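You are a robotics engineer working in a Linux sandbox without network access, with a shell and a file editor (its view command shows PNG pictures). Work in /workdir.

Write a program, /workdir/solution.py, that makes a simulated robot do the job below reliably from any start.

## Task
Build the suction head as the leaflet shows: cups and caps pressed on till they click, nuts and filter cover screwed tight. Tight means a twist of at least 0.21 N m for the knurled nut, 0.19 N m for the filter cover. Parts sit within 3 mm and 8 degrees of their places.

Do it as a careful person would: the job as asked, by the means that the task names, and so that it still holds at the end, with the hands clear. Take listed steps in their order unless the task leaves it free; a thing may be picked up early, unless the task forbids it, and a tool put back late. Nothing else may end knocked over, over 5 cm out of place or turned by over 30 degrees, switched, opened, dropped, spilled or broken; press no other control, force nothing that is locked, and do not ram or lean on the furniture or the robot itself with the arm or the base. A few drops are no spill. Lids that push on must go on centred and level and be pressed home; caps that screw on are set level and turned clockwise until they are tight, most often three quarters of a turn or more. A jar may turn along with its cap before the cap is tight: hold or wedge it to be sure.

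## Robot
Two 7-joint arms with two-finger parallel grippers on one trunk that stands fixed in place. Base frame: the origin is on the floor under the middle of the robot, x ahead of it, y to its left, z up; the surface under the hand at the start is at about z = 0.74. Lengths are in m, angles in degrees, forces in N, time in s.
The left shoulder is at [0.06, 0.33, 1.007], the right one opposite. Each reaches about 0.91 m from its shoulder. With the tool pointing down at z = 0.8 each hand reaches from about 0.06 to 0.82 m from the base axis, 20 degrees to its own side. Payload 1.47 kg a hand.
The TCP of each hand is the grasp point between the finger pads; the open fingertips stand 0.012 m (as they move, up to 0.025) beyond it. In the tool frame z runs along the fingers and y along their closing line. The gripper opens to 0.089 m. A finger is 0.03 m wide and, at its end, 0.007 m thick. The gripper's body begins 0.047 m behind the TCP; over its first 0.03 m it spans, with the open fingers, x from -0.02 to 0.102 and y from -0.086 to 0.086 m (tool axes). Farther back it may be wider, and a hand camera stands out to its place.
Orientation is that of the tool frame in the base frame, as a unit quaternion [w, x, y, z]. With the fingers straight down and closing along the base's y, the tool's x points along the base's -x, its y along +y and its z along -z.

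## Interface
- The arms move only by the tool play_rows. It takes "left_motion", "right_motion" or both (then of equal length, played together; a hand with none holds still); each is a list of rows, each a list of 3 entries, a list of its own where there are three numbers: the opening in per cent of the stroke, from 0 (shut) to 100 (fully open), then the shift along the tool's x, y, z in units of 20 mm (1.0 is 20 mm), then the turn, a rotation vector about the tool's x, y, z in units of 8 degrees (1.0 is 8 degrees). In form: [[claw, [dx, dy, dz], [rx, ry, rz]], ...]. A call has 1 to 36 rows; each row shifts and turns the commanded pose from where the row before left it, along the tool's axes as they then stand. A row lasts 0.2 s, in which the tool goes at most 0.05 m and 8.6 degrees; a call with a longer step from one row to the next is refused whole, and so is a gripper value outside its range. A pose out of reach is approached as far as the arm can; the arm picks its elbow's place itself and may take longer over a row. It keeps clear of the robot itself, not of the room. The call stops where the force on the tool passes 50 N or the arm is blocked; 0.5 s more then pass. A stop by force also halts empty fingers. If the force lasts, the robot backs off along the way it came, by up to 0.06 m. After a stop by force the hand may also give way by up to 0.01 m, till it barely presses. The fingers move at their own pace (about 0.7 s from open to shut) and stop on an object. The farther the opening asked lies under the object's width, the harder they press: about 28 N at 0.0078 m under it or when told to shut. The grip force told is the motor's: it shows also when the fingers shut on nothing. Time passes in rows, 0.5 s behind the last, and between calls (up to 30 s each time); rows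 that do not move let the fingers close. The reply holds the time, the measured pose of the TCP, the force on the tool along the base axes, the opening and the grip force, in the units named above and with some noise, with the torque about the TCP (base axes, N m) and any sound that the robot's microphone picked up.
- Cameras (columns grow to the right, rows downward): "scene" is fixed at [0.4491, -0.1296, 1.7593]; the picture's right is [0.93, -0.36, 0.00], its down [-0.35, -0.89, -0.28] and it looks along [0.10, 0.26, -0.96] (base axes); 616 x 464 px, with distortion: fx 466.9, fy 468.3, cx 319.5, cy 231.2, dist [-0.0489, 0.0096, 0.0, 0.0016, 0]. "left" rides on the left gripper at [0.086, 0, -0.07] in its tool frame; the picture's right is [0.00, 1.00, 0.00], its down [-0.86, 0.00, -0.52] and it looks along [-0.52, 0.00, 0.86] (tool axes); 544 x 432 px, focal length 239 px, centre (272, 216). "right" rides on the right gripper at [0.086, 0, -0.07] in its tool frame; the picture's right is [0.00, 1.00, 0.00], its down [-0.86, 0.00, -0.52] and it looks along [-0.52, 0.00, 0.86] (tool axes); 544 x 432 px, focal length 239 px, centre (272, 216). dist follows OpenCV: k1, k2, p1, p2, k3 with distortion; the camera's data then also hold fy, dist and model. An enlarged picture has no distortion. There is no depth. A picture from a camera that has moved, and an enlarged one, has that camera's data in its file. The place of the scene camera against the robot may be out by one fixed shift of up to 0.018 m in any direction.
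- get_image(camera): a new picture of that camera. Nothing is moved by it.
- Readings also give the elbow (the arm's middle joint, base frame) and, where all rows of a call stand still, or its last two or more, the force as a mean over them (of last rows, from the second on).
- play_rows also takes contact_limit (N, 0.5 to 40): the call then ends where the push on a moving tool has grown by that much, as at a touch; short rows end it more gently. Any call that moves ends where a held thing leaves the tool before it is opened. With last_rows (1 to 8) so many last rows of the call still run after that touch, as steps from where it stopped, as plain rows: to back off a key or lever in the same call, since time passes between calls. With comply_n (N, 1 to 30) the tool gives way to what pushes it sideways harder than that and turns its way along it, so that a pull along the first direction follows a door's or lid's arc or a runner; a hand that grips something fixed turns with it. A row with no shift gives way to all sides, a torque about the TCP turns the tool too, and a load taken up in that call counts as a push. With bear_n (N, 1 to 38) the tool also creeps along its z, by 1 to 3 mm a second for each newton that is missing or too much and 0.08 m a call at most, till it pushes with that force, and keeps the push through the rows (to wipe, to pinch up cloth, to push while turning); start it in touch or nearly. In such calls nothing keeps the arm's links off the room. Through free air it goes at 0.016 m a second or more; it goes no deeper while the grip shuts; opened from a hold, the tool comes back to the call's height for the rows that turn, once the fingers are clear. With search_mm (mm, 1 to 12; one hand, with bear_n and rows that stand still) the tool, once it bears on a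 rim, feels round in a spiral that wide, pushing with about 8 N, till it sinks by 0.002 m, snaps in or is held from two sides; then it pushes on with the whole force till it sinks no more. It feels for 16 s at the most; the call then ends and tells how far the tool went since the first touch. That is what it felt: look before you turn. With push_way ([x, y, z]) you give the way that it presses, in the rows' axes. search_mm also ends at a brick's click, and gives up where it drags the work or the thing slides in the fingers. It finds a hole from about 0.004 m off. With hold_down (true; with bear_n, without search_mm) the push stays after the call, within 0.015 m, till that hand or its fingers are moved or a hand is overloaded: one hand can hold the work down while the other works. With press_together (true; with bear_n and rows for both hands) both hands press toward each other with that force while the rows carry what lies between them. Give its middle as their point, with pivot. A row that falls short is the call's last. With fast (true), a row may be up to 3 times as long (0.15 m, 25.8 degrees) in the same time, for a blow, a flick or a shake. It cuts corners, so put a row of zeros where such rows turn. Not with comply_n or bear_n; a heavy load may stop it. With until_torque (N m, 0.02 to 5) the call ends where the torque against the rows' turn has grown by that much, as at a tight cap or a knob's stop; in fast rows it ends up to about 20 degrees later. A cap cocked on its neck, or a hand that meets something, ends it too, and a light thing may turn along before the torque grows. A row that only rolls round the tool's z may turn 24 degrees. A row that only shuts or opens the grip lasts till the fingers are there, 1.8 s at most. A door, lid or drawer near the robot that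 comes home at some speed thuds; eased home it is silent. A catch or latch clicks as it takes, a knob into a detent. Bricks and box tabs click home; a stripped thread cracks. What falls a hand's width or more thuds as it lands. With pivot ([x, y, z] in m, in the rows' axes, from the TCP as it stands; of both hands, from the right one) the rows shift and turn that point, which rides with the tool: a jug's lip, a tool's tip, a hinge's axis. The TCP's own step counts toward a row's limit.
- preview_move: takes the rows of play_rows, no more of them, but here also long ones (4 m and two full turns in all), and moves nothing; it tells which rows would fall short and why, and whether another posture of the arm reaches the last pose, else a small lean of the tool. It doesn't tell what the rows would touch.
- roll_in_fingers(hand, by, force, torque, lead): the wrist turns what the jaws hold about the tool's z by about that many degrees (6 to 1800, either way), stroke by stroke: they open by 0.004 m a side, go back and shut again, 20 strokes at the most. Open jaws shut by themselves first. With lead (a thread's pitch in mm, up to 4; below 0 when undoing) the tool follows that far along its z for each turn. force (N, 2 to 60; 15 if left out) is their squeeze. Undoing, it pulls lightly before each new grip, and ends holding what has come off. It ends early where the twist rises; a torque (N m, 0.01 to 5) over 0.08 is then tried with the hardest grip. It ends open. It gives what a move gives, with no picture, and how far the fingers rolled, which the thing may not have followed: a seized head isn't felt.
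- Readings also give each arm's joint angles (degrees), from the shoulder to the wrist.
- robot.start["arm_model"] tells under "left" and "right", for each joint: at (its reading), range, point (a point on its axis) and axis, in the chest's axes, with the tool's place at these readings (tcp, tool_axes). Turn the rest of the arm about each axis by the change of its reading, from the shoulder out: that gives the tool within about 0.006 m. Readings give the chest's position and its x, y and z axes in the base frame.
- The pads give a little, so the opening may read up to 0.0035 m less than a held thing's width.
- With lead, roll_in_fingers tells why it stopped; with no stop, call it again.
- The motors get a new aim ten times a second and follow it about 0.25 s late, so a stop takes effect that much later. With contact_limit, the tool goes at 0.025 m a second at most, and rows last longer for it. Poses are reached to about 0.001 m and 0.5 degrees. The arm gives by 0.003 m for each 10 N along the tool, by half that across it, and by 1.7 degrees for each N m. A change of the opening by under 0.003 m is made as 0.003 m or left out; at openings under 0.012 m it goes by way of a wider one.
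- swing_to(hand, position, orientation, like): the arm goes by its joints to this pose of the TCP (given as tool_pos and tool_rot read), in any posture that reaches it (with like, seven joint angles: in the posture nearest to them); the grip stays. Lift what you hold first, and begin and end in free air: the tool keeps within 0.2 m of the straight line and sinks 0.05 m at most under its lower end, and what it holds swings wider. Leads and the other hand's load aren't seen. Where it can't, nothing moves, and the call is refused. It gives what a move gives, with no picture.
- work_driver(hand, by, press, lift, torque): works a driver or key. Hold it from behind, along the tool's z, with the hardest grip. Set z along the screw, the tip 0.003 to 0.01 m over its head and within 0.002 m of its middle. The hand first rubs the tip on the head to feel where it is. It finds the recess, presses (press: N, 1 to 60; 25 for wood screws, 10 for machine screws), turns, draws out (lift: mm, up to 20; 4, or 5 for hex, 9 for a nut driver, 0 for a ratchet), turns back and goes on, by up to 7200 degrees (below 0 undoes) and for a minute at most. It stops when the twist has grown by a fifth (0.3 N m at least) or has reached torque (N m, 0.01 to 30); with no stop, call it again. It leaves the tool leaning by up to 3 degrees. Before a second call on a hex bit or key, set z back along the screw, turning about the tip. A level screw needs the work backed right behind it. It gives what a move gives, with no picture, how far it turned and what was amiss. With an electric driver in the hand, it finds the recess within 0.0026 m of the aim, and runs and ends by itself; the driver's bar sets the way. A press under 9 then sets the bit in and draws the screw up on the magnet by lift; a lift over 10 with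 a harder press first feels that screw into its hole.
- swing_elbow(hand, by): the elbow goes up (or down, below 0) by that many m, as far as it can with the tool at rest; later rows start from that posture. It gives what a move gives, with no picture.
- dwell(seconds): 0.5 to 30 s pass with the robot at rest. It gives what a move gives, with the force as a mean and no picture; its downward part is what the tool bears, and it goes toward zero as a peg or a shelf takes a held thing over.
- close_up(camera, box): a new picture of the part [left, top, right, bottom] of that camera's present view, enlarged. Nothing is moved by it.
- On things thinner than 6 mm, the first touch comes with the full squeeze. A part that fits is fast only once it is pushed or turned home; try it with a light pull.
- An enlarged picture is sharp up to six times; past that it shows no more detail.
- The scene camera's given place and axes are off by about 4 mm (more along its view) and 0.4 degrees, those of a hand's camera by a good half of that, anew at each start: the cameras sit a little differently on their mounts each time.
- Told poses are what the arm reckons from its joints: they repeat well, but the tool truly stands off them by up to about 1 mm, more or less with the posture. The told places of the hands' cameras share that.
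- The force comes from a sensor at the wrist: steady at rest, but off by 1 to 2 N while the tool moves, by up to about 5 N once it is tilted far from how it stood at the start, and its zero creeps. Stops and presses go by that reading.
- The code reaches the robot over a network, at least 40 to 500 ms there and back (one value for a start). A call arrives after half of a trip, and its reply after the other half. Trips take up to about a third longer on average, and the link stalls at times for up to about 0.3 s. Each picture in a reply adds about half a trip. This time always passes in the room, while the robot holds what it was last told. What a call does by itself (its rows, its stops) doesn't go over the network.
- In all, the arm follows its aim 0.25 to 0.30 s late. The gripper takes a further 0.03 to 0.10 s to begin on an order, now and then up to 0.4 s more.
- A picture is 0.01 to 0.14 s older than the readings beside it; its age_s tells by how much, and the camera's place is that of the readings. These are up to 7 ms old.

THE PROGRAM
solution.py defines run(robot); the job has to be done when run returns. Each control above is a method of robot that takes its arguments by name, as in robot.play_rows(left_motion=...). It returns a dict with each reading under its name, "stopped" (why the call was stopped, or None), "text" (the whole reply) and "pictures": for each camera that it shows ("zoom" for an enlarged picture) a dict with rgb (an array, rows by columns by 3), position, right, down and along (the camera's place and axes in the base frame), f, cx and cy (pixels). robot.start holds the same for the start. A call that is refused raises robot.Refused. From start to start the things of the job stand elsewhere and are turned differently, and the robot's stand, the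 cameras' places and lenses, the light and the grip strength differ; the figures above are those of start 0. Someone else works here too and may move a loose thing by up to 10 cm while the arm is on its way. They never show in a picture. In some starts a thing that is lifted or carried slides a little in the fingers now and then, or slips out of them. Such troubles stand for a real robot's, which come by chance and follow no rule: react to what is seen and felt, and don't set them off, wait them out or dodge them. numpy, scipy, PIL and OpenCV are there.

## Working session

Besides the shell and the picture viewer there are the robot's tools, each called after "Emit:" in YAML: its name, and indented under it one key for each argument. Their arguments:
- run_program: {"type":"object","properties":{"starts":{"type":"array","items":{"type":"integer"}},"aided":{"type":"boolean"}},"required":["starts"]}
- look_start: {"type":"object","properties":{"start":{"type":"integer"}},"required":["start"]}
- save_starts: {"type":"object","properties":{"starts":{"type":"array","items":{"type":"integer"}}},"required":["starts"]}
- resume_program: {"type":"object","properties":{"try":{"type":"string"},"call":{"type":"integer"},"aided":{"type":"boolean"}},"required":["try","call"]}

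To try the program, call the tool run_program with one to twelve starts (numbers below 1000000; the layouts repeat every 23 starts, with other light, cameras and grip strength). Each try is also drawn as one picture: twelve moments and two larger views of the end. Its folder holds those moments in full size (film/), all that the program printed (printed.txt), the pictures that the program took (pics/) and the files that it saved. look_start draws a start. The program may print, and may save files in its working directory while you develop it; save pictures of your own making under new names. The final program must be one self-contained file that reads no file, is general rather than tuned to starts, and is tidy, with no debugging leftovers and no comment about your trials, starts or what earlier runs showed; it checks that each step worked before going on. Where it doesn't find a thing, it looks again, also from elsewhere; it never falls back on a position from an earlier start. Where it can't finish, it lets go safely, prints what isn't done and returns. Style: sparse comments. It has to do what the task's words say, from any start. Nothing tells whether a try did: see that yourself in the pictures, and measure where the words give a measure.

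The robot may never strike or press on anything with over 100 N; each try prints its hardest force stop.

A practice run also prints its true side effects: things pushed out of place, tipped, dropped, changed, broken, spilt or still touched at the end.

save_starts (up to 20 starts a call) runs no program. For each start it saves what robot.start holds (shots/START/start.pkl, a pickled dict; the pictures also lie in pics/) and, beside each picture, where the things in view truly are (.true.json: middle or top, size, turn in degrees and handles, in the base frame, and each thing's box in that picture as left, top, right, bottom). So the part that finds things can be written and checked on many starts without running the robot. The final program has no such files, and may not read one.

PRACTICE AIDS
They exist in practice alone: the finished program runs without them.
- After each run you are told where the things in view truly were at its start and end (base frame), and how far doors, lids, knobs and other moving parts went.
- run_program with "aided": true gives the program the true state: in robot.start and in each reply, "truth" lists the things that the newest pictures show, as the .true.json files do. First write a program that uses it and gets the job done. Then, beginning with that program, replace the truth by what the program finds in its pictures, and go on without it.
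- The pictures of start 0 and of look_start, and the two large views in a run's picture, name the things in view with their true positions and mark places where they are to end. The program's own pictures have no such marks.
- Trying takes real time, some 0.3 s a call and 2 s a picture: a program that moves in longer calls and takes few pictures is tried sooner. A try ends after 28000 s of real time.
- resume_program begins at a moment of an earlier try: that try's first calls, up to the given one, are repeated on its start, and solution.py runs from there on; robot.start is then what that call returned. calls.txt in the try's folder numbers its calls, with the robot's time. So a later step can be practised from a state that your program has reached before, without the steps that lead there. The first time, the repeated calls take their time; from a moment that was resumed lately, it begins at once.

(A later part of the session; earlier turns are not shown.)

```bash
cd /workdir && cat src/b_vision.py
```

```text
# ---------------------------------------------------------------- seeing

WAYS = np.array([(np.cos(a), np.sin(a)) for a in np.arange(32) * np.pi / 16])


def finger_boxes(gap):
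    tip = FINGERTIP - 0.013 * (max(gap - 0.025, 0) / 0.064) ** 2
    y = gap / 2
    for s in (-1, 1):
        yield grid((-0.015, 0.015), (s * y, s * (y + 0.007)), (tip - 0.014, tip))
        yield grid((-0.015, 0.015), (s * y, s * (y + 0.0135)), (tip - 0.04, tip - 0.014))
        yield np.vstack([grid((-0.02, 0.02), (s * y, s * (y + 0.022)), (tip - 0.034,)),
                         grid((-0.02, 0.02), (0, s * (y + 0.05)), (-0.05,))])


class Camera:
    """A hand camera: the error of its mount and the colour that the table has in it."""

    def __init__(self):
        self.mount = np.zeros(6)
        self.slack = 0.006
        self.wood = None


class View:
    def __init__(self, picture, camera, tool, gap):
        self.picture, self.camera, self.tool, self.gap = picture, camera, tool, gap
        self.f = float(picture['f'])
        self.middle = np.array([picture['cx'], picture['cy']]) - 0.5
        self.shape = picture['rgb'].shape[:2]
        self.pixel = max(1.0, self.f / 400)
        self.remount(camera.mount)

    def remount(self, mount):
        axes = np.array([self.picture[k] for k in ('right', 'down', 'along')], float).T
        self.position = np.array(self.picture['position']) + axes @ mount[3:]
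        self.axes = axes @ Rotation.from_rotvec(mount[:3]).as_matrix()

    def project(self, points):
        d = (points - self.position) @ self.axes
        return self.middle + self.f * d[..., :2] / np.maximum(d[..., 2:], 0.01)

    def hit(self, uv, z):
        d = ((uv - self.middle) / self.f) @ self.axes[:, :2].T + self.axes[:, 2]
        return self.position + d * (z - self.position[2]) / np.minimum(d[..., 2:], -0.01)

    def scale(self, point):
        """Metres per pixel at that point."""
        return max((point - self.position) @ self.axes[:, 2], 0.01) / self.f

    def sample(self, image, points, outside=0):
        u, v = np.moveaxis(np.rint(self.project(points)).astype(int), -1, 0)
        h, w = self.shape
        inside = (u >= 0) & (u < w) & (v >= 0) & (v < h)
        return np.where(inside, image[v.clip(0, h - 1), u.clip(0, w - 1)], outside)

    def cover(self, solids, grow=0.0):
        """Mask of the convex hulls of these point sets, each widened by `grow` metres."""
        mask = np.zeros(self.shape, np.uint8)
        for points in solids:
            hull = cv2.convexHull(np.rint(self.project(points).clip(-9000, 9000)).astype(np.int32))
            cv2.fillConvexPoly(mask, hull, 1)
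            width = int(2 * grow / self.scale(points.mean(0)))
            if width:
                cv2.polylines(mask, [hull], True, 1, min(width, 250))
        return mask > 0

    @cached_property
    def logs(self):
        smooth = cv2.GaussianBlur(self.picture['rgb'].astype(np.float32), (0, 0), 0.6 * self.pixel)
        r, g, b = np.moveaxis(np.log(smooth + 5), -1, 0)
        return np.dstack([r - g, b - g, g])

    def table_colour(self):
        return np.median(self.logs[~self.fingers()], axis=0)

    @cached_property
    def tint(self):
        d = self.logs - self.camera.wood
        return np.degrees(np.arctan2(d[..., 1], d[..., 0])), np.hypot(d[..., 0], d[..., 1])

    def coloured(self, hue, strength):
        h, s = self.tint
        return ((h - hue[0]) % 360 < hue[1] - hue[0]) & (s > strength[0]) & (s < strength[1])

    def fingers(self):
        p, R = self.tool
        return self.cover([p + box @ R.T for box in finger_boxes(self.gap)], self.camera.slack)

    def blobs(self, mask, least):
        """Pixel coordinates of each patch of at least that area, largest first."""
        size = int(2 * self.pixel)
        mask = cv2.morphologyEx(mask.astype(np.uint8), cv2.MORPH_OPEN, np.ones((size | 1,) * 2, np.uint8)) \
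            if self.pixel > 1 else mask.astype(np.uint8)
        n, labels, stats, _ = cv2.connectedComponentsWithStats(mask)
        order = sorted((i for i in range(1, n) if stats[i, 4] >= least), key=lambda i: -stats[i, 4])
        return [np.argwhere(labels == i)[:, ::-1].astype(float) for i in order]


class Outline:
    """How far a patch reaches in each direction, and where that is its own edge, not a hidden one."""

    def __init__(self, view, pixels, hidden):
        self.view = view
        hull = cv2.convexHull(pixels.astype(np.float32))[:, 0]
        reach = hull @ WAYS.T
        self.reach = reach.max(0) + 0.5
        self.middle, self.area = pixels.mean(0), len(pixels)
        hidden = cv2.dilate(np.pad(hidden, 1, constant_values=True).astype(np.uint8),
                            np.ones((int(4 * view.pixel) | 1,) * 2, np.uint8))
        u, v = hull[reach.argmax(0)].astype(int).T
        self.free = hidden[v + 1, u + 1] == 0

    def misfit(self, part, swell=0.0):
        def reach(model):
            return (self.view.project(part.points(model)) @ WAYS.T).max(0) + swell

        outer = reach(part.kind.outer)
        inner = outer if part.kind.inner is None or not part.ready else reach(part.kind.inner)
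        inner = np.where(self.free, inner, -np.inf)
        return np.clip(self.reach, inner, outer) - self.reach + 0.05 * (outer - self.reach) * self.free

    def fit(self, make, start):
        """The best part from make(parameters); its doubt is the misfit that is left, in metres."""
        blur = self.view.pixel

        def residuals(x):
            return np.append(self.misfit(make(x[:-1]), x[-1]), 1.5 * x[-1])

        x = least_squares(residuals, np.append(start, 0.0), loss='soft_l1', f_scale=blur, x_scale='jac',
                          max_nfev=25, ftol=1e-3).x
        part = make(x[:-1])
        part.doubt = np.sqrt((residuals(x) ** 2).sum() / max(self.free.sum(), 1)) * self.view.scale(part.centre)
        return part


def identify(outline, kind, floor):
    """The resting pose of this kind of part that explains the outline, or None."""
    view = outline.view
    middle = view.hit(outline.middle, floor + kind.height / 2)
    scale = view.scale(middle)
    span = (outline.reach[:16] + outline.reach[16:]) * scale
    size = norm(np.ptp(kind.outer, axis=0))
    if outline.free.sum() < 11 or not 0.3 * size < span.max() < 1.5 * size:
        return None

    def posed(tip, yaw=None):
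        if yaw is None:
            return outline.fit(lambda x: resting(kind, x, 0, tip, floor), middle[:2])
        return outline.fit(lambda x: resting(kind, x[:2], x[2], tip, floor), [*middle[:2], yaw])

    long_way = bearing(view.hit(outline.middle + 5 * WAYS[span.argmax()], middle[2]) - middle)
    limit = 0.0005 + 0.6 * scale
    if kind is BAR:
        found = [posed(0, long_way), posed(90, long_way)]
    else:
        found = [posed(0)]
        if kind.sided:
            found.append(posed(180))
        if kind is CAP or found[0].doubt > 0.6 * limit:
            turns = (0, 180) if kind is CAP else (0, 90, 180, 270) if kind.sided else (0, 90)
            found += [posed(90, long_way + turn) for turn in turns]
    best = min(found, key=lambda p: p.doubt + (0 if p.ready or kind is CAP else 0.3 * limit))
    footprint = np.minimum(*(np.ptp(view.project(best.points()), axis=0),) * 2).prod()
    if best.doubt > limit or outline.area < 0.12 * footprint:
        return None
    best.doubt += scale * (0.3 + 3 * (1 - outline.free.mean()))
    return best


def find_plate(views):
    """A first guess at the plate from its brass nipples and its longer end."""
    spots = []
    for view in views:
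        for pixels in view.blobs(view.coloured((-120, -50), (0.3, 9)) & ~view.fingers(), 12):
            point = view.hit(pixels.mean(0), PLATE_TOP + 0.01)
            if len(pixels) * view.scale(point) ** 2 < 0.0008:
                spots.append(point[:2])
    spots = np.array(spots).reshape(-1, 2)
    marks = np.vstack([NIPPLES, PIN])
    ends = grid((-0.04, -0.02, 0.02, 0.04), (-0.172, -0.16, 0.16, 0.172))
    metal = [view.coloured(**PALE) & ~view.fingers() for view in views]
    best, most = None, 5.0
    for a, b in itertools.permutations(spots, 2):
        if abs(norm(b - a) - 0.12) > 0.012:
            continue
        yaw = bearing(b - a) - 90
        for side in (0.03, -0.03):
            plate = Plate((a + b) / 2 + side * about('z', yaw)[:2, 0], yaw)
            off = norm(plate.at(marks, 0)[:, None, :2] - spots).min(1)
            shows = np.any([v.sample(m, plate.at(ends, PLATE_TOP)) for v, m in zip(views, metal)], axis=0)
            score = np.clip(1.2 - off / 0.015, 0, 1).sum() - 3 * np.mean(shows * np.sign(ends[:, 1]))
            if score > most:
                best, most = plate, score
    return best


def find_bores(view, plate):
    """(nipple number, pixel) of each dark bore that shows inside its brass rim."""
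    brass = view.coloured((-120, -45), (0.22, 9))
    tips = plate.at(NIPPLES, NIPPLE_TIP)
    found = []
    for pixels in view.blobs(ndimage.binary_fill_holes(brass) & ~brass, 12):
        point = view.hit(pixels.mean(0), NIPPLE_TIP)
        across = 2 * np.sqrt(len(pixels) / np.pi) * view.scale(point)
        spread = np.linalg.eigvalsh(np.cov(pixels.T))
        compact = len(pixels) / (4 * np.pi * np.sqrt(spread.prod()) + 1e-9)
        i = norm(tips - point).argmin()
        if norm(tips[i] - point) < 0.016 and 0.003 < across < 0.006 and compact > 0.93 and spread[0] > 0.3 * spread[1]:
            found.append((i, pixels.mean(0)))
    return found


def calibrate(sightings, plate):
    """Camera mount, plate and typical error in pixels from (view, bores) taken all round the plate."""
    def residuals(x):
        tips = Plate(x[6:8], x[8]).at(NIPPLES, NIPPLE_TIP)
        out = []
        for view, bores in sightings:
            view.remount(x[:6])
            out += [view.project(tips[i]) - uv for i, uv in bores]
        return np.concatenate(out + [x[:3] / 0.004 * 0.3, x[3:6] / 0.003 * 0.3])

    best = least_squares(residuals, [0] * 6 + [*plate.xy, plate.yaw], loss='soft_l1', f_scale=0.5, x_scale='jac')
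    return best.x[:6], Plate(best.x[6:8], best.x[8]), np.median(np.abs(best.fun[:-6]))


def find_leaflet(views, plate):
    """The longest straight edge of paper behind the plate."""
    xs, ys = np.arange(plate.xy[0] + 0.12, 1.15, 0.002), np.arange(-0.6, 0.6, 0.005)
    points = grid(ys, xs, (TABLE,))[:, [1, 0, 2]].reshape(len(ys), len(xs), 3)
    edge = []
    for view in views:
        bright = view.logs[..., 2] > view.camera.wood[2] - 0.5
        paper = view.sample(view.coloured((90, 180), (0.08, 0.45)) & bright & ~view.fingers(), points)
        paper = ndimage.binary_opening(paper, np.ones((3, 3)))
        edge += [points[i, row.argmax()] for i, row in enumerate(paper) if row.any() and not row[0]]
    edge = np.array(edge).reshape(-1, 3)
    best = edge[:0]
    for slope in np.arange(-0.4, 0.4, 0.01):
        offset = edge[:, 0] - slope * edge[:, 1]
        near = np.abs(offset[:, None] - offset) < 0.004
        if len(edge) and near.sum(1).max() > len(best):
            best = edge[near[near.sum(1).argmax()]]
    if len(best) < 30:
        return None
    line = np.polyfit(best[:, 1], best[:, 0], 1)
    ends = np.percentile(best[:, 1], (1, 99)) + (-0.012, 0.012)
    return Leaflet(np.c_[np.polyval(line, ends) - 0.002, ends, [TABLE] * 2])


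def find_parts(view, kinds, plate, leaflet, fitted):
    """Loose parts that show in the view."""
    slack = view.camera.slack
    fingers = view.fingers()
    block = view.cover([plate.block()], slack)
    paper = view.cover([leaflet.sheet()] if leaflet else [], slack)
    pins = [plate.at(xy, 0) + revolve([(0.0105, PLATE_TOP), (0.0105, 0.784), (0.005, PIN_TIP)], 8)
            for xy in (*NIPPLES, *STUDS, PIN)]
    pins = view.cover(pins, slack)
    built = view.cover([part.points() for part in fitted], slack + 0.001)
    colours = {kind: view.coloured(kind.hue, kind.strength) for kind in (BAR, NUT, CAP, CUP, FILTER)}
    size = int(3 * view.pixel) | 1
    for kind, mask in colours.items():
        colours[kind] = cv2.morphologyEx(mask.astype(np.uint8), cv2.MORPH_OPEN, np.ones((size, size))) > 0
    found = []
    for kind in kinds:
        others = np.any([mask for k, mask in colours.items() if k is not kind], axis=0)
        barred = fingers | built
        if kind in (RING, COVER):
            barred = barred | block | paper | pins | ndimage.binary_dilation(others, iterations=size)
        elif kind in (NUT, FILTER):
            barred = barred | pins
        for pixels in view.blobs(view.coloured(kind.hue, kind.strength) & ~barred, 20 * view.pixel ** 2)[:25]:
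            above = view.hit(pixels.mean(0), PLATE_TOP + kind.width / 2)
            floor = PLATE_TOP if plate.outside(above) == 0 else TABLE
            part = identify(Outline(view, pixels, barred | others | pins | (block & (floor == TABLE))), kind, floor)
            if part is None or not (0.15 < part.centre[0] < 1.0 and abs(part.centre[1]) < 0.7):
                continue
            if leaflet is None or leaflet.distance(part.centre[None])[0] > 0.004:
                found.append(part)
    return found
```

```bash
cd /workdir && cat src/c_arm.py
```

```text
# ---------------------------------------------------------------- moving

class Chain:
    """Kinematics of one arm."""

    def __init__(self, start, side):
        model = start['arm_model'][side]
        axes, chest = np.array(start['chest axes']).T, np.array(start['chest position'])
        self.sign = 1 if side == 'left' else -1
        self.shoulder = chest + axes @ (0.06, 0.33 * self.sign, 0)
        self.zero, self.limits = np.array(model['at']), np.array(model['range'])
        self.pivots = np.array(model['point']) @ axes.T + chest
        self.axes = np.array(model['axis']) @ axes.T
        self.axes /= norm(self.axes)[:, None]
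        self.tcp = axes @ model['tcp'] + chest
        self.tool = Rotation.from_matrix(axes @ np.array(model['tool_axes']).T).as_matrix()

    def forward(self, q):
        turns = Rotation.from_rotvec(self.axes * np.radians(q - self.zero)[:, None]).as_matrix()
        R, t, pivots, axes = np.eye(3), np.zeros(3), [], []
        for turn, pivot, axis in zip(turns, self.pivots, self.axes):
            pivots.append(R @ pivot + t)
            axes.append(R @ axis)
            R, t = R @ turn, t + R @ (pivot - turn @ pivot)
        return R @ self.tcp + t, R @ self.tool, np.array(pivots), np.array(axes)

    def stretch(self, p, R):
        """Distance from the shoulder to the wrist; the straight arm spans 0.649."""
        d = p - 0.269 * R[:, 2] - self.shoulder
        along = d @ R[:, 2]
        return np.hypot(along, norm(d - along * R[:, 2]) - 0.076)

    def solve(self, p, R, seed=None):
        """Joint angles with the elbow up and away from all limits, or None."""
        if seed is None:
            seed = np.array([-self.sign * bearing(p - 0.269 * R[:, 2] - self.shoulder), 20, 0, 90, 0, 70, 0])
            _, now, _, axes = self.forward(seed)
            seed[6] = bearing(now.T @ R[:, 0]) * np.sign(axes[6] @ now[:, 2])
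        q, free = np.array(seed, float), [0, 1, 3, 4, 5, 6]
        for _ in range(40):
            at, now, pivots, axes = self.forward(q)
            error = np.r_[p - at, 0.3 * Rotation.from_matrix(R @ now.T).as_rotvec()]
            if norm(error) < 2e-4:
                q[6] = (q[6] + 180) % 360 - 180
                inside = (q > self.limits[:, 0] + 6).all() and (q < self.limits[:, 1] - 6).all()
                return q if inside and q[3] > 33 and abs(q[4]) < 110 else None
            J = np.vstack([np.cross(axes, at - pivots).T, 0.3 * axes.T])[:, free]
            step = np.degrees(J.T @ np.linalg.solve(J @ J.T + 1e-4 * np.eye(6), error))
            q[free] += step * min(1, 25 / np.abs(step).max())
        return None


@lru_cache(maxsize=64)
def hand_shape(gap):
    """Points on the fingers, and on the rest of the hand, in the tool frame."""
    y, across = gap / 2, np.linspace(-0.015, 0.015, 5)
    finger = [grid(across, (y, y + 0.007), (FINGERTIP, 0.018)),
              grid(across, (y, y + 0.007, y + 0.0135), (0.011,)),
              grid(across, (y, y + 0.0135), (0.003, -0.005))]
    finger += [grid(across * 1.3, (y + out,), (z,)) for out, z in
               ((0.012, -0.009), (0.022, -0.011), (0.03, -0.02), (0.038, -0.03), (0.045, -0.04), (0.05, -0.048))]
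    finger = np.vstack(finger)
    rest = [grid(np.linspace(-0.025, 0.025, 5), np.linspace(-0.053, 0.053, 9), (-0.042,)),
            grid((-0.031, 0.031), np.linspace(-0.053, 0.053, 7), (-0.07, -0.1)),
            grid((-0.058,), (-0.025, 0, 0.025), (-0.08, -0.1, -0.123)),
            [(x, side, z) for side in (-0.012, 0.012) for x, z in
             ((0.098, -0.065), (0.11, -0.085), (0.085, -0.075), (0.072, -0.085), (0.055, -0.105))],
            revolve([(0.042, -0.125), (0.042, -0.15), (0.042, -0.18), (0.055, -0.22), (0.06, -0.27)], 12)]
    return np.vstack([finger, finger * (1, -1, 1)]), np.vstack(rest)


class Link:
    """The robot, its latest readings and the number of clicks heard so far."""

    def __init__(self, robot):
        self.robot, self.readings, self.clicks = robot, robot.start, 0

    def call(self, control, **arguments):
        reply = getattr(self.robot, control)(**arguments)
        if 'left_tool_pos' in reply:
            self.readings = reply
        heard = ' '.join(line for line in reply['text'].splitlines() if 'heard' in line)
        self.clicks += 'snap' in heard or 'click' in heard
        return reply


class Arm:
    def __init__(self, link, side):
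        self.link, self.side = link, side
        self.chain = Chain(link.robot.start, side)
        self.camera = Camera()
        self.aim = self.pose
        self.opening = STROKE
        self.load = None        # the held part, in the tool frame
        self.plate = None       # the plate as this arm's own readings place it
        self.parked = False

    def read(self, name):
        return np.array(self.link.readings[f'{self.side}_{name}'], float)

    @property
    def pose(self):
        w, x, y, z = self.read('tool_rot')
        return self.read('tool_pos'), Rotation.from_quat([x, y, z, w]).as_matrix()

    @property
    def gap(self):
        return float(self.read('finger_gap'))

    @property
    def holding(self):
        return self.gap > 0.008 and self.read('finger_force') > 3

    def check_load(self):
        if self.load is not None and not self.holding:
            name, self.load = self.load.kind.name, None
            raise Retry(f'the {name} slipped out of the fingers')

    def play(self, steps, **options):
        claw = float(np.clip(100 * self.opening / STROKE, 0, 100))
        rows = [[claw, (np.asarray(shift) / 0.02).tolist(), (np.degrees(turn) / 8).tolist()] for shift, turn in steps]
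        return self.link.call('play_rows', **{f'{self.side}_motion': rows}, **options)

    def move(self, p, R=None, step=0.025, **options):
        """A straight move; tells whether it ran to its end."""
        p0, R0 = self.aim
        R = R0 if R is None else R
        turn = Rotation.from_matrix(R0.T @ R).as_rotvec()
        n = int(np.clip(np.ceil(max(norm(p - p0) / step, np.degrees(norm(turn)) / 7)), 1, 36))
        frames = [R0 @ Rotation.from_rotvec(turn * i / n).as_matrix() for i in range(n)]
        reply = self.play([(frame.T @ (p - p0) / n, turn / n) for frame in frames], **options)
        self.aim = self.pose if reply['stopped'] else (np.array(p), R)
        self.check_load()
        return not reply['stopped']

    def go(self, p, R=None):
        """A move through free air that makes sure it arrives."""
        R = self.aim[1] if R is None else R
        for _ in range(3):
            if not self.move(p, R):
                raise Retry('the arm met something on its way')
            at, now = self.pose
            if norm(at - p) < 0.0013 and angle_between(now, R) < 0.8:
                return
            self.aim = at, now
        if norm(at - p) > 0.004:
            raise Retry('the arm falls short of its aim')

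    def lift(self, by):
        self.move(self.aim[0] + by * UP)
        if norm(self.pose[0] - self.aim[0]) > 0.0015:
            self.aim = self.pose

    def feel(self, p, limit=4.0, step=0.003):
        """Moves toward p till it gets there (True) or something is truly in the way."""
        for again in range(5):
            before = self.pose[0]
            if self.move(p, step=step, contact_limit=limit):
                return True
            if again and norm(self.pose[0] - before) < 0.0008:
                break
            step = 0.002
        return False

    def grip(self, opening):
        self.opening = opening
        self.play([(np.zeros(3), np.zeros(3))])

    def bear(self, force, rows=6, **options):
        down = self.pose[1].T @ -UP
        self.play([(np.zeros(3), np.zeros(3))] * rows, bear_n=force, push_way=down.tolist(), **options)
        self.aim = self.pose
        self.check_load()

    def swing(self, p, R, q):
        x, y, z, w = Rotation.from_matrix(R).as_quat()
        reply = self.link.call('swing_to', hand=self.side, position=p.tolist(), orientation=[w, x, y, z],
                               like=q.tolist())
        self.aim = self.pose if reply['stopped'] else (np.array(p), R)
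        self.parked = False
        self.check_load()
        if reply['stopped']:
            raise Retry('the arm met something on its way')

    def roll(self, **arguments):
        reply = self.link.call('roll_in_fingers', hand=self.side, **arguments)
        self.aim, self.opening = self.pose, self.gap
        return abs(reply.get('fingers rolled', 0)), 'twist' in reply['text']

    def look(self, point=None, zoom=2.0):
        """The whole picture, or an enlarged one around a point."""
        p, R = self.pose
        if point is None:
            picture = self.link.call('get_image', camera=self.side)['pictures'][self.side]
        else:
            d = (R.T @ (point - p) - CAMERA) @ CAMERA_AXES
            size = np.array([544, 432])
            half = size / 2 / zoom
            middle = np.clip(size / 2 + 239 * d[:2] / max(d[2], 0.01), half, size - half)
            box = np.clip([middle - half, middle + half], 0, size).ravel().tolist()
            picture = self.link.call('close_up', camera=self.side, box=box)['pictures']['zoom']
        return View(picture, self.camera, (p, R), self.gap)
```

```bash
cd /workdir && cat src/d_plan.py
```

```text
# ---------------------------------------------------------------- planning

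YAWS = range(0, 360, 15)
HOVER = 0.06
MARGIN = 0.006      # beside each finger, when they are open round a part


@dataclass
class Seat:
    kind: Kind
    xy: np.ndarray          # on the plate
    home: float             # height of the part's underside when it is fitted
    rests: float            # where it gets to without being pressed or turned
    rim: float              # where it would stop if it missed
    over: float             # top of what it has to pass over

    def part(self, plate, bottom=None):
        bottom = self.home if bottom is None else bottom
        return Part(self.kind, plate.at(self.xy, bottom + self.kind.height / 2), plate.frame)


SEATS = (
    [Seat(BAR, STUDS.mean(0), 0.778, 0.778, PIN_TIP, PIN_TIP)]
    + [Seat(NUT, xy, 0.794, 0.7996, PIN_TIP, PIN_TIP) for xy in STUDS]
    + [Seat(CAP, xy, 0.783, 0.785, NIPPLE_TIP, NIPPLE_TIP) for xy in NIPPLES[:2]]
    + [Seat(RING, xy, 0.783, 0.783, NIPPLE_TIP, NIPPLE_TIP) for xy in NIPPLES[2:]]
    + [Seat(CUP, xy, 0.795, 0.798, NIPPLE_TIP, NIPPLE_TIP) for xy in NIPPLES[2:]]
    + [Seat(FILTER, PIN, 0.787, 0.787, PIN_TIP, PIN_TIP),
       Seat(COVER, PIN, 0.7785, 0.7845, 0.787, 0.821)])


@dataclass
class Pose:
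    arm: Arm
    p: np.ndarray
    R: np.ndarray
    cost: float = 0.0
    gap: float = 0.0
    part: Part = None       # the part where it is taken or put
    load: Part = None       # the same part in the tool frame
    carry: np.ndarray = None    # a tool orientation in which the load is the way up that it is to be put


class Bench:
    """What is known to stand on the table."""

    def __init__(self):
        self.plate = self.leaflet = None
        self.loose, self.fitted, self.overviews = [], [], []

    def missing(self):
        known = [part.kind for part in self.loose + self.fitted]
        return [kind for kind in KINDS if known.count(kind) < kind.count]

    def in_sight(self, view, part):
        others = [other.points() for other in self.loose + self.fitted if other is not part]
        solids = others + ([self.plate.block()] if part.bottom < TABLE + 0.01 else [])
        hidden = view.fingers() | view.cover(solids, 0.002)
        return not view.sample(hidden, part.points(), True).any()

    def update(self, view, kinds=KINDS):
        """Brings the loose parts in line with a view; returns those that it shows."""
        found = find_parts(view, kinds, self.plate, self.leaflet, self.fitted)
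        sharp = [part for part in self.loose if part.kind in kinds and view.scale(part.centre) < 0.001]
        gone = [part for part in sharp if self.in_sight(view, part)]
        shown = []
        for new in sorted(found, key=lambda part: part.doubt):
            near = [old for old in self.loose if norm(old.centre - new.centre) < 0.45 * (old.kind.width + new.kind.width)]
            old = min(near, key=lambda part: part.doubt, default=None)
            if old in shown or old and old.kind is not new.kind and old.doubt < new.doubt:
                continue
            if old and old.kind is new.kind and new.doubt > 1.5 * old.doubt \
                    and norm(old.centre - new.centre) < 2 * new.doubt + 0.001:
                new = old
            self.loose = [part for part in self.loose if part not in near] + [new]
            shown.append(new)
        self.loose = [part for part in self.loose if part in shown or part not in gone]
        return shown

    def obstacles(self, without=None):
        posts = [post for part in self.loose + self.fitted if part is not without for post in part.posts()]
        for marks, radius, top in ((NIPPLES, 0.005, NIPPLE_TIP), (NIPPLES, 0.0098, 0.783), (STUDS, 0.004, PIN_TIP),
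                                   ([PIN], 0.004, PIN_TIP), ([PIN], 0.018, 0.787),
                                   ([(0, PLATE_LOW[1])], 0.02, 0.76)):
            posts += [(x, y, radius, top) for x, y, _ in self.plate.at(marks, 0)]
        return np.array(posts)

    def distances(self, points, posts):
        """From a set of points to the plate, the leaflet and each post near by."""
        low, high = points.min(0), points.max(0)
        posts = posts[((posts[:, :2] > low[:2] - 0.05) & (posts[:, :2] < high[:2] + 0.05)).all(1)]
        beside = np.maximum(norm(points[:, None, :2] - posts[:, :2]) - posts[:, 2], 0)
        to_posts = np.hypot(beside, np.maximum(points[:, 2:] - posts[:, 3], 0)).min(0)
        to_plate = np.hypot(self.plate.outside(points), np.maximum(points[:, 2] - PLATE_TOP, 0)).min()
        to_leaflet = self.leaflet.distance(points).min() - 0.003 if self.leaflet else 1.0
        return np.r_[to_posts, to_plate, to_leaflet]

    def crowding(self, pose, posts):
        """A cost for how close the hand comes to things; infinite where it would touch."""
        fingers, rest = (pose.p + points @ pose.R.T for points in hand_shape(round(pose.gap, 3)))
        room = np.r_[self.distances(fingers, posts), self.distances(rest, posts) - 0.006]
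        if room.min() < 0.0012 or rest[:, 2].min() < TABLE + 0.01:
            return np.inf
        return 3 * (np.clip(1 - room / 0.012, 0, 1) ** 2).sum()

    def is_table(self, xy):
        ring = np.array([*xy, TABLE]) + revolve([(0.07, 0)], 16)
        return np.any([view.sample(view.tint[1] < 0.2, ring) for view in self.overviews], axis=0).mean() > 0.8


def grasp_pose(arm, part, yaw, lean, turn=0, side_lean=0, shift=0.0, margin=MARGIN):
    """Fingers round a resting part, which is to be put down after leaning `turn` degrees more."""
    level, way = facing(yaw, lean), facing(yaw)[:, 0]
    R = Rotation.from_rotvec(way * np.radians(side_lean)).as_matrix() @ level if side_lean else level
    gap = min(np.ptp(part.points() @ level[:, 1]) + 2 * margin, STROKE)
    tips = grid((-0.015, 0.015), (-gap / 2 - 0.007, gap / 2 + 0.007), (FINGERTIP,))
    p = part.centre - R @ (-0.012 * np.clip(lean / 45, -1, 1), 0, FINGERTIP) + shift * way
    p[2] = part.bottom + (0.0018 if part.lying or side_lean else part.kind.hold_at) - (tips @ R[2]).min()
    carry = facing(yaw, lean + turn)
    if turn:
        up = (carry @ R.T)[2]
        spare = ((p + tips @ R.T) @ up).min() - (part.points() @ up).min()
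        p += up * (0.0025 - spare)
        if part.lying:
            beyond = (part.centre - p) @ R[:, 2] - FINGERTIP - 0.002
            p -= up * max(beyond, 0) / abs(R[:, 2] @ up)
    load = Part(part.kind, R.T @ (part.centre - p), level.T @ part.frame)
    return Pose(arm, p, R, abs(lean) / 10 + abs(side_lean) / 3, gap, part, load, carry)


class Planner:
    def __init__(self, bench, arms):
        self.bench, self.arms = bench, arms
        self.barred = []

    def ranked(self, poses, without=None, sight=False):
        """Those of the poses that are clear and in reach, from above too; the best first."""
        posts = self.bench.obstacles(without)
        rated = []
        for pose in poses:
            arm = pose.arm
            stretch = max(arm.chain.stretch(pose.p + rise * UP, pose.R) for rise in (0, HOVER))
            if stretch > 0.648 or any(side == arm.side and norm(p - pose.p) < 0.02 and angle_between(R, pose.R) < 20
                                      for side, p, R in self.barred):
                continue
            p, R = arm.aim
            there = norm(p - pose.p - HOVER * UP) < 0.03 and angle_between(R, pose.R) < 7
            pose.cost += self.bench.crowding(pose, posts) + max(stretch - 0.62, 0) * 50 + max(0.25 - stretch, 0) * 20 \
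                + angle_between(R, pose.R) / 400 + 0.3 * arm.parked - 0.5 * there
            if sight and pose.cost < np.inf:
                ray = np.linspace(pose.part.centre, pose.p + HOVER * UP + pose.R @ CAMERA, 16)[1:9]
                pose.cost += 2 * np.clip(1 - self.bench.distances(ray, posts).min() / pose.part.kind.width, 0, 1)
            if pose.cost < np.inf:
                rated.append(pose)
        for pose in sorted(rated, key=lambda pose: pose.cost):
            low = pose.arm.chain.solve(pose.p, pose.R)
            high = None if low is None else pose.arm.chain.solve(pose.p + HOVER * UP, pose.R, low)
            if high is not None and np.abs(high - low).max() < 35:
                yield pose

    def best(self, poses, **options):
        return next(self.ranked(poses, **options), None)

    @staticmethod
    def square_yaws(part):
        """Tool yaws at which the fingers close across the part."""
        if part.kind is BAR or part.lying:
            yaw = bearing(part.frame[:, 0 if part.kind is BAR else 2])
            return [yaw, yaw + 180]
        return YAWS

    def seat_pose(self, arm, load, carry, seat):
        goal = seat.part(arm.plate)
        if seat.kind is BAR:
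            yaw = arm.plate.yaw - bearing(carry @ load.frame[:, 0])
            yaws = [yaw, yaw + 180]
        else:
            yaws = YAWS
        gap = np.ptp(load.points()[:, 1]) + 0.01
        frames = [about('z', yaw) @ carry for yaw in yaws]
        return self.best(Pose(arm, goal.centre - R @ load.centre, R, 0, gap, goal, load, carry) for R in frames)

    def grasp_to_fit(self, part, seat):
        """A grasp from which the part can go straight onto its seat."""
        found = []
        for leans in ((0,),) if part.kind.screws else ((0,), (6, -6), (12, -12), (18,)):
            if any(cost < abs(leans[0]) / 10 + 1 for cost, _ in found):
                break
            for arm, lean in itertools.product(self.arms, leans):
                grasp = self.best((grasp_pose(arm, part, yaw, lean) for yaw in self.square_yaws(part)),
                                  without=part, sight=True)
                place = grasp and self.seat_pose(arm, grasp.load, grasp.carry, seat)
                if place:
                    found.append((grasp.cost + place.cost, grasp))
        return min(found, key=lambda entry: entry[0])[1] if found else None

    def grasp_to_turn(self, part):
        """A grasp from which a quarter turn stands the part up, or lays an upturned one down."""
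        poses = []
        for arm, yaw in itertools.product(self.arms, self.square_yaws(part)):
            for lean, turn in ((60, -90), (53, -90), (-30, 90), (-37, 90)):
                pose = grasp_pose(arm, part, yaw, lean, turn)
                pose.cost = 1.0 * (turn > 0) + 0.5 * (lean in (53, -37))
                if not (part.lying and part.kind.sided) or (pose.carry @ pose.load.frame)[2, 2] > 0.5:
                    poses.append(pose)
        return self.best(poses, without=part, sight=True)

    def grasp_to_shift(self, part):
        """Any grasp that gets the part to a better place: also off its middle, askew or end to end."""
        yaws = [(yaw, 0) for yaw in self.square_yaws(part)]
        shifts, side_leans = ((0, 0), (0.005, 0.6), (-0.005, 0.6), (0.01, 1.8), (-0.01, 1.8)), (0,)
        if part.kind is BAR:
            shifts, side_leans = [(s, 30 * abs(s)) for s in (0, 0.02, -0.02, 0.038, -0.038)], (0, -7, 7, -13, 13)
        elif part.lying:
            yaws = [(yaw + skew, cost) for yaw, _ in yaws
                    for skew, cost in ((0, 0), (90, 1), (15, 1.5), (-15, 1.5), (30, 3), (-30, 3), (78, 3), (102, 3))]
        poses = []
        for arm, (yaw, skew_cost), lean in itertools.product(self.arms, yaws, (0, 10, -10, 20, -20, 30, -30, 38, 46, 54)):
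            if arm.chain.stretch(part.centre, facing(yaw, lean)) > 0.75:
                continue
            for (shift, shift_cost), side_lean in itertools.product(shifts, side_leans):
                if part.kind is BAR or shift * lean <= 0 or abs(shift) + abs(lean) / 3750 < 0.0135:
                    pose = grasp_pose(arm, part, yaw, lean, 0, side_lean, shift, 0.0045)
                    pose.cost += skew_cost + shift_cost
                    poses.append(pose)
        return self.best(poses, without=part, sight=True)

    def grasp_onward(self, part, seat):
        return self.grasp_to_fit(part, seat) if part.ready else self.grasp_to_turn(part)

    def spots(self, start, seat):
        """Free places on the table, handy to the seat; the best first."""
        goal = self.bench.plate.at(seat.xy, TABLE)
        helper = min(self.arms, key=lambda arm: norm(arm.chain.shoulder - goal))
        posts = self.bench.obstacles()
        rated = []
        for spot in grid(np.arange(0.3, 0.7, 0.025), np.arange(-0.5, 0.51, 0.025), (TABLE,)):
            reach = norm((spot - helper.chain.shoulder)[:2])
            room = min((norm(posts[:, :2] - spot[:2]) - posts[:, 2]).min(), self.bench.plate.outside(spot) - 0.02)
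            if 0.33 < reach < 0.66 and room > (0.075 if seat.kind is BAR else 0.04):
                rated.append((norm(spot - start) + norm(spot - goal) + 2 * abs(reach - 0.5) - 8 * min(room, 0.1), spot))
        chosen = []
        for _, spot in sorted(rated, key=lambda entry: entry[0]):
            if all(norm(spot - other) > 0.045 for other in chosen) and self.bench.is_table(spot[:2]):
                chosen.append(spot)
                yield spot

    def table_pose(self, arm, load, carry, seat, start):
        """Where to put a held part down so that the next step is possible."""
        gap = min(np.ptp(load.points()[:, 1]) + 2 * MARGIN, STROKE)
        fingers = hand_shape(round(gap, 3))[0]
        options = []
        for spot in itertools.islice(self.spots(start, seat), 10):
            poses = []
            for yaw in range(0, 360, 30):
                R = about('z', yaw) @ carry
                p = spot - R @ load.centre
                p[2] = TABLE - min((load.points() @ R[2]).min(), (fingers @ R[2]).min())
                poses.append(Pose(arm, p, R, 0, gap, load.moved(p, R), load, carry))
            for pose in itertools.islice(self.ranked(poses), 12 if poses[0].part.lying else 2):
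                onward = self.grasp_onward(pose.part, seat)
                pose.cost += onward.cost if onward else 100
                options.append(pose)
                if pose.cost < 2:
                    return pose
        return min(options, key=lambda pose: pose.cost, default=None)
```

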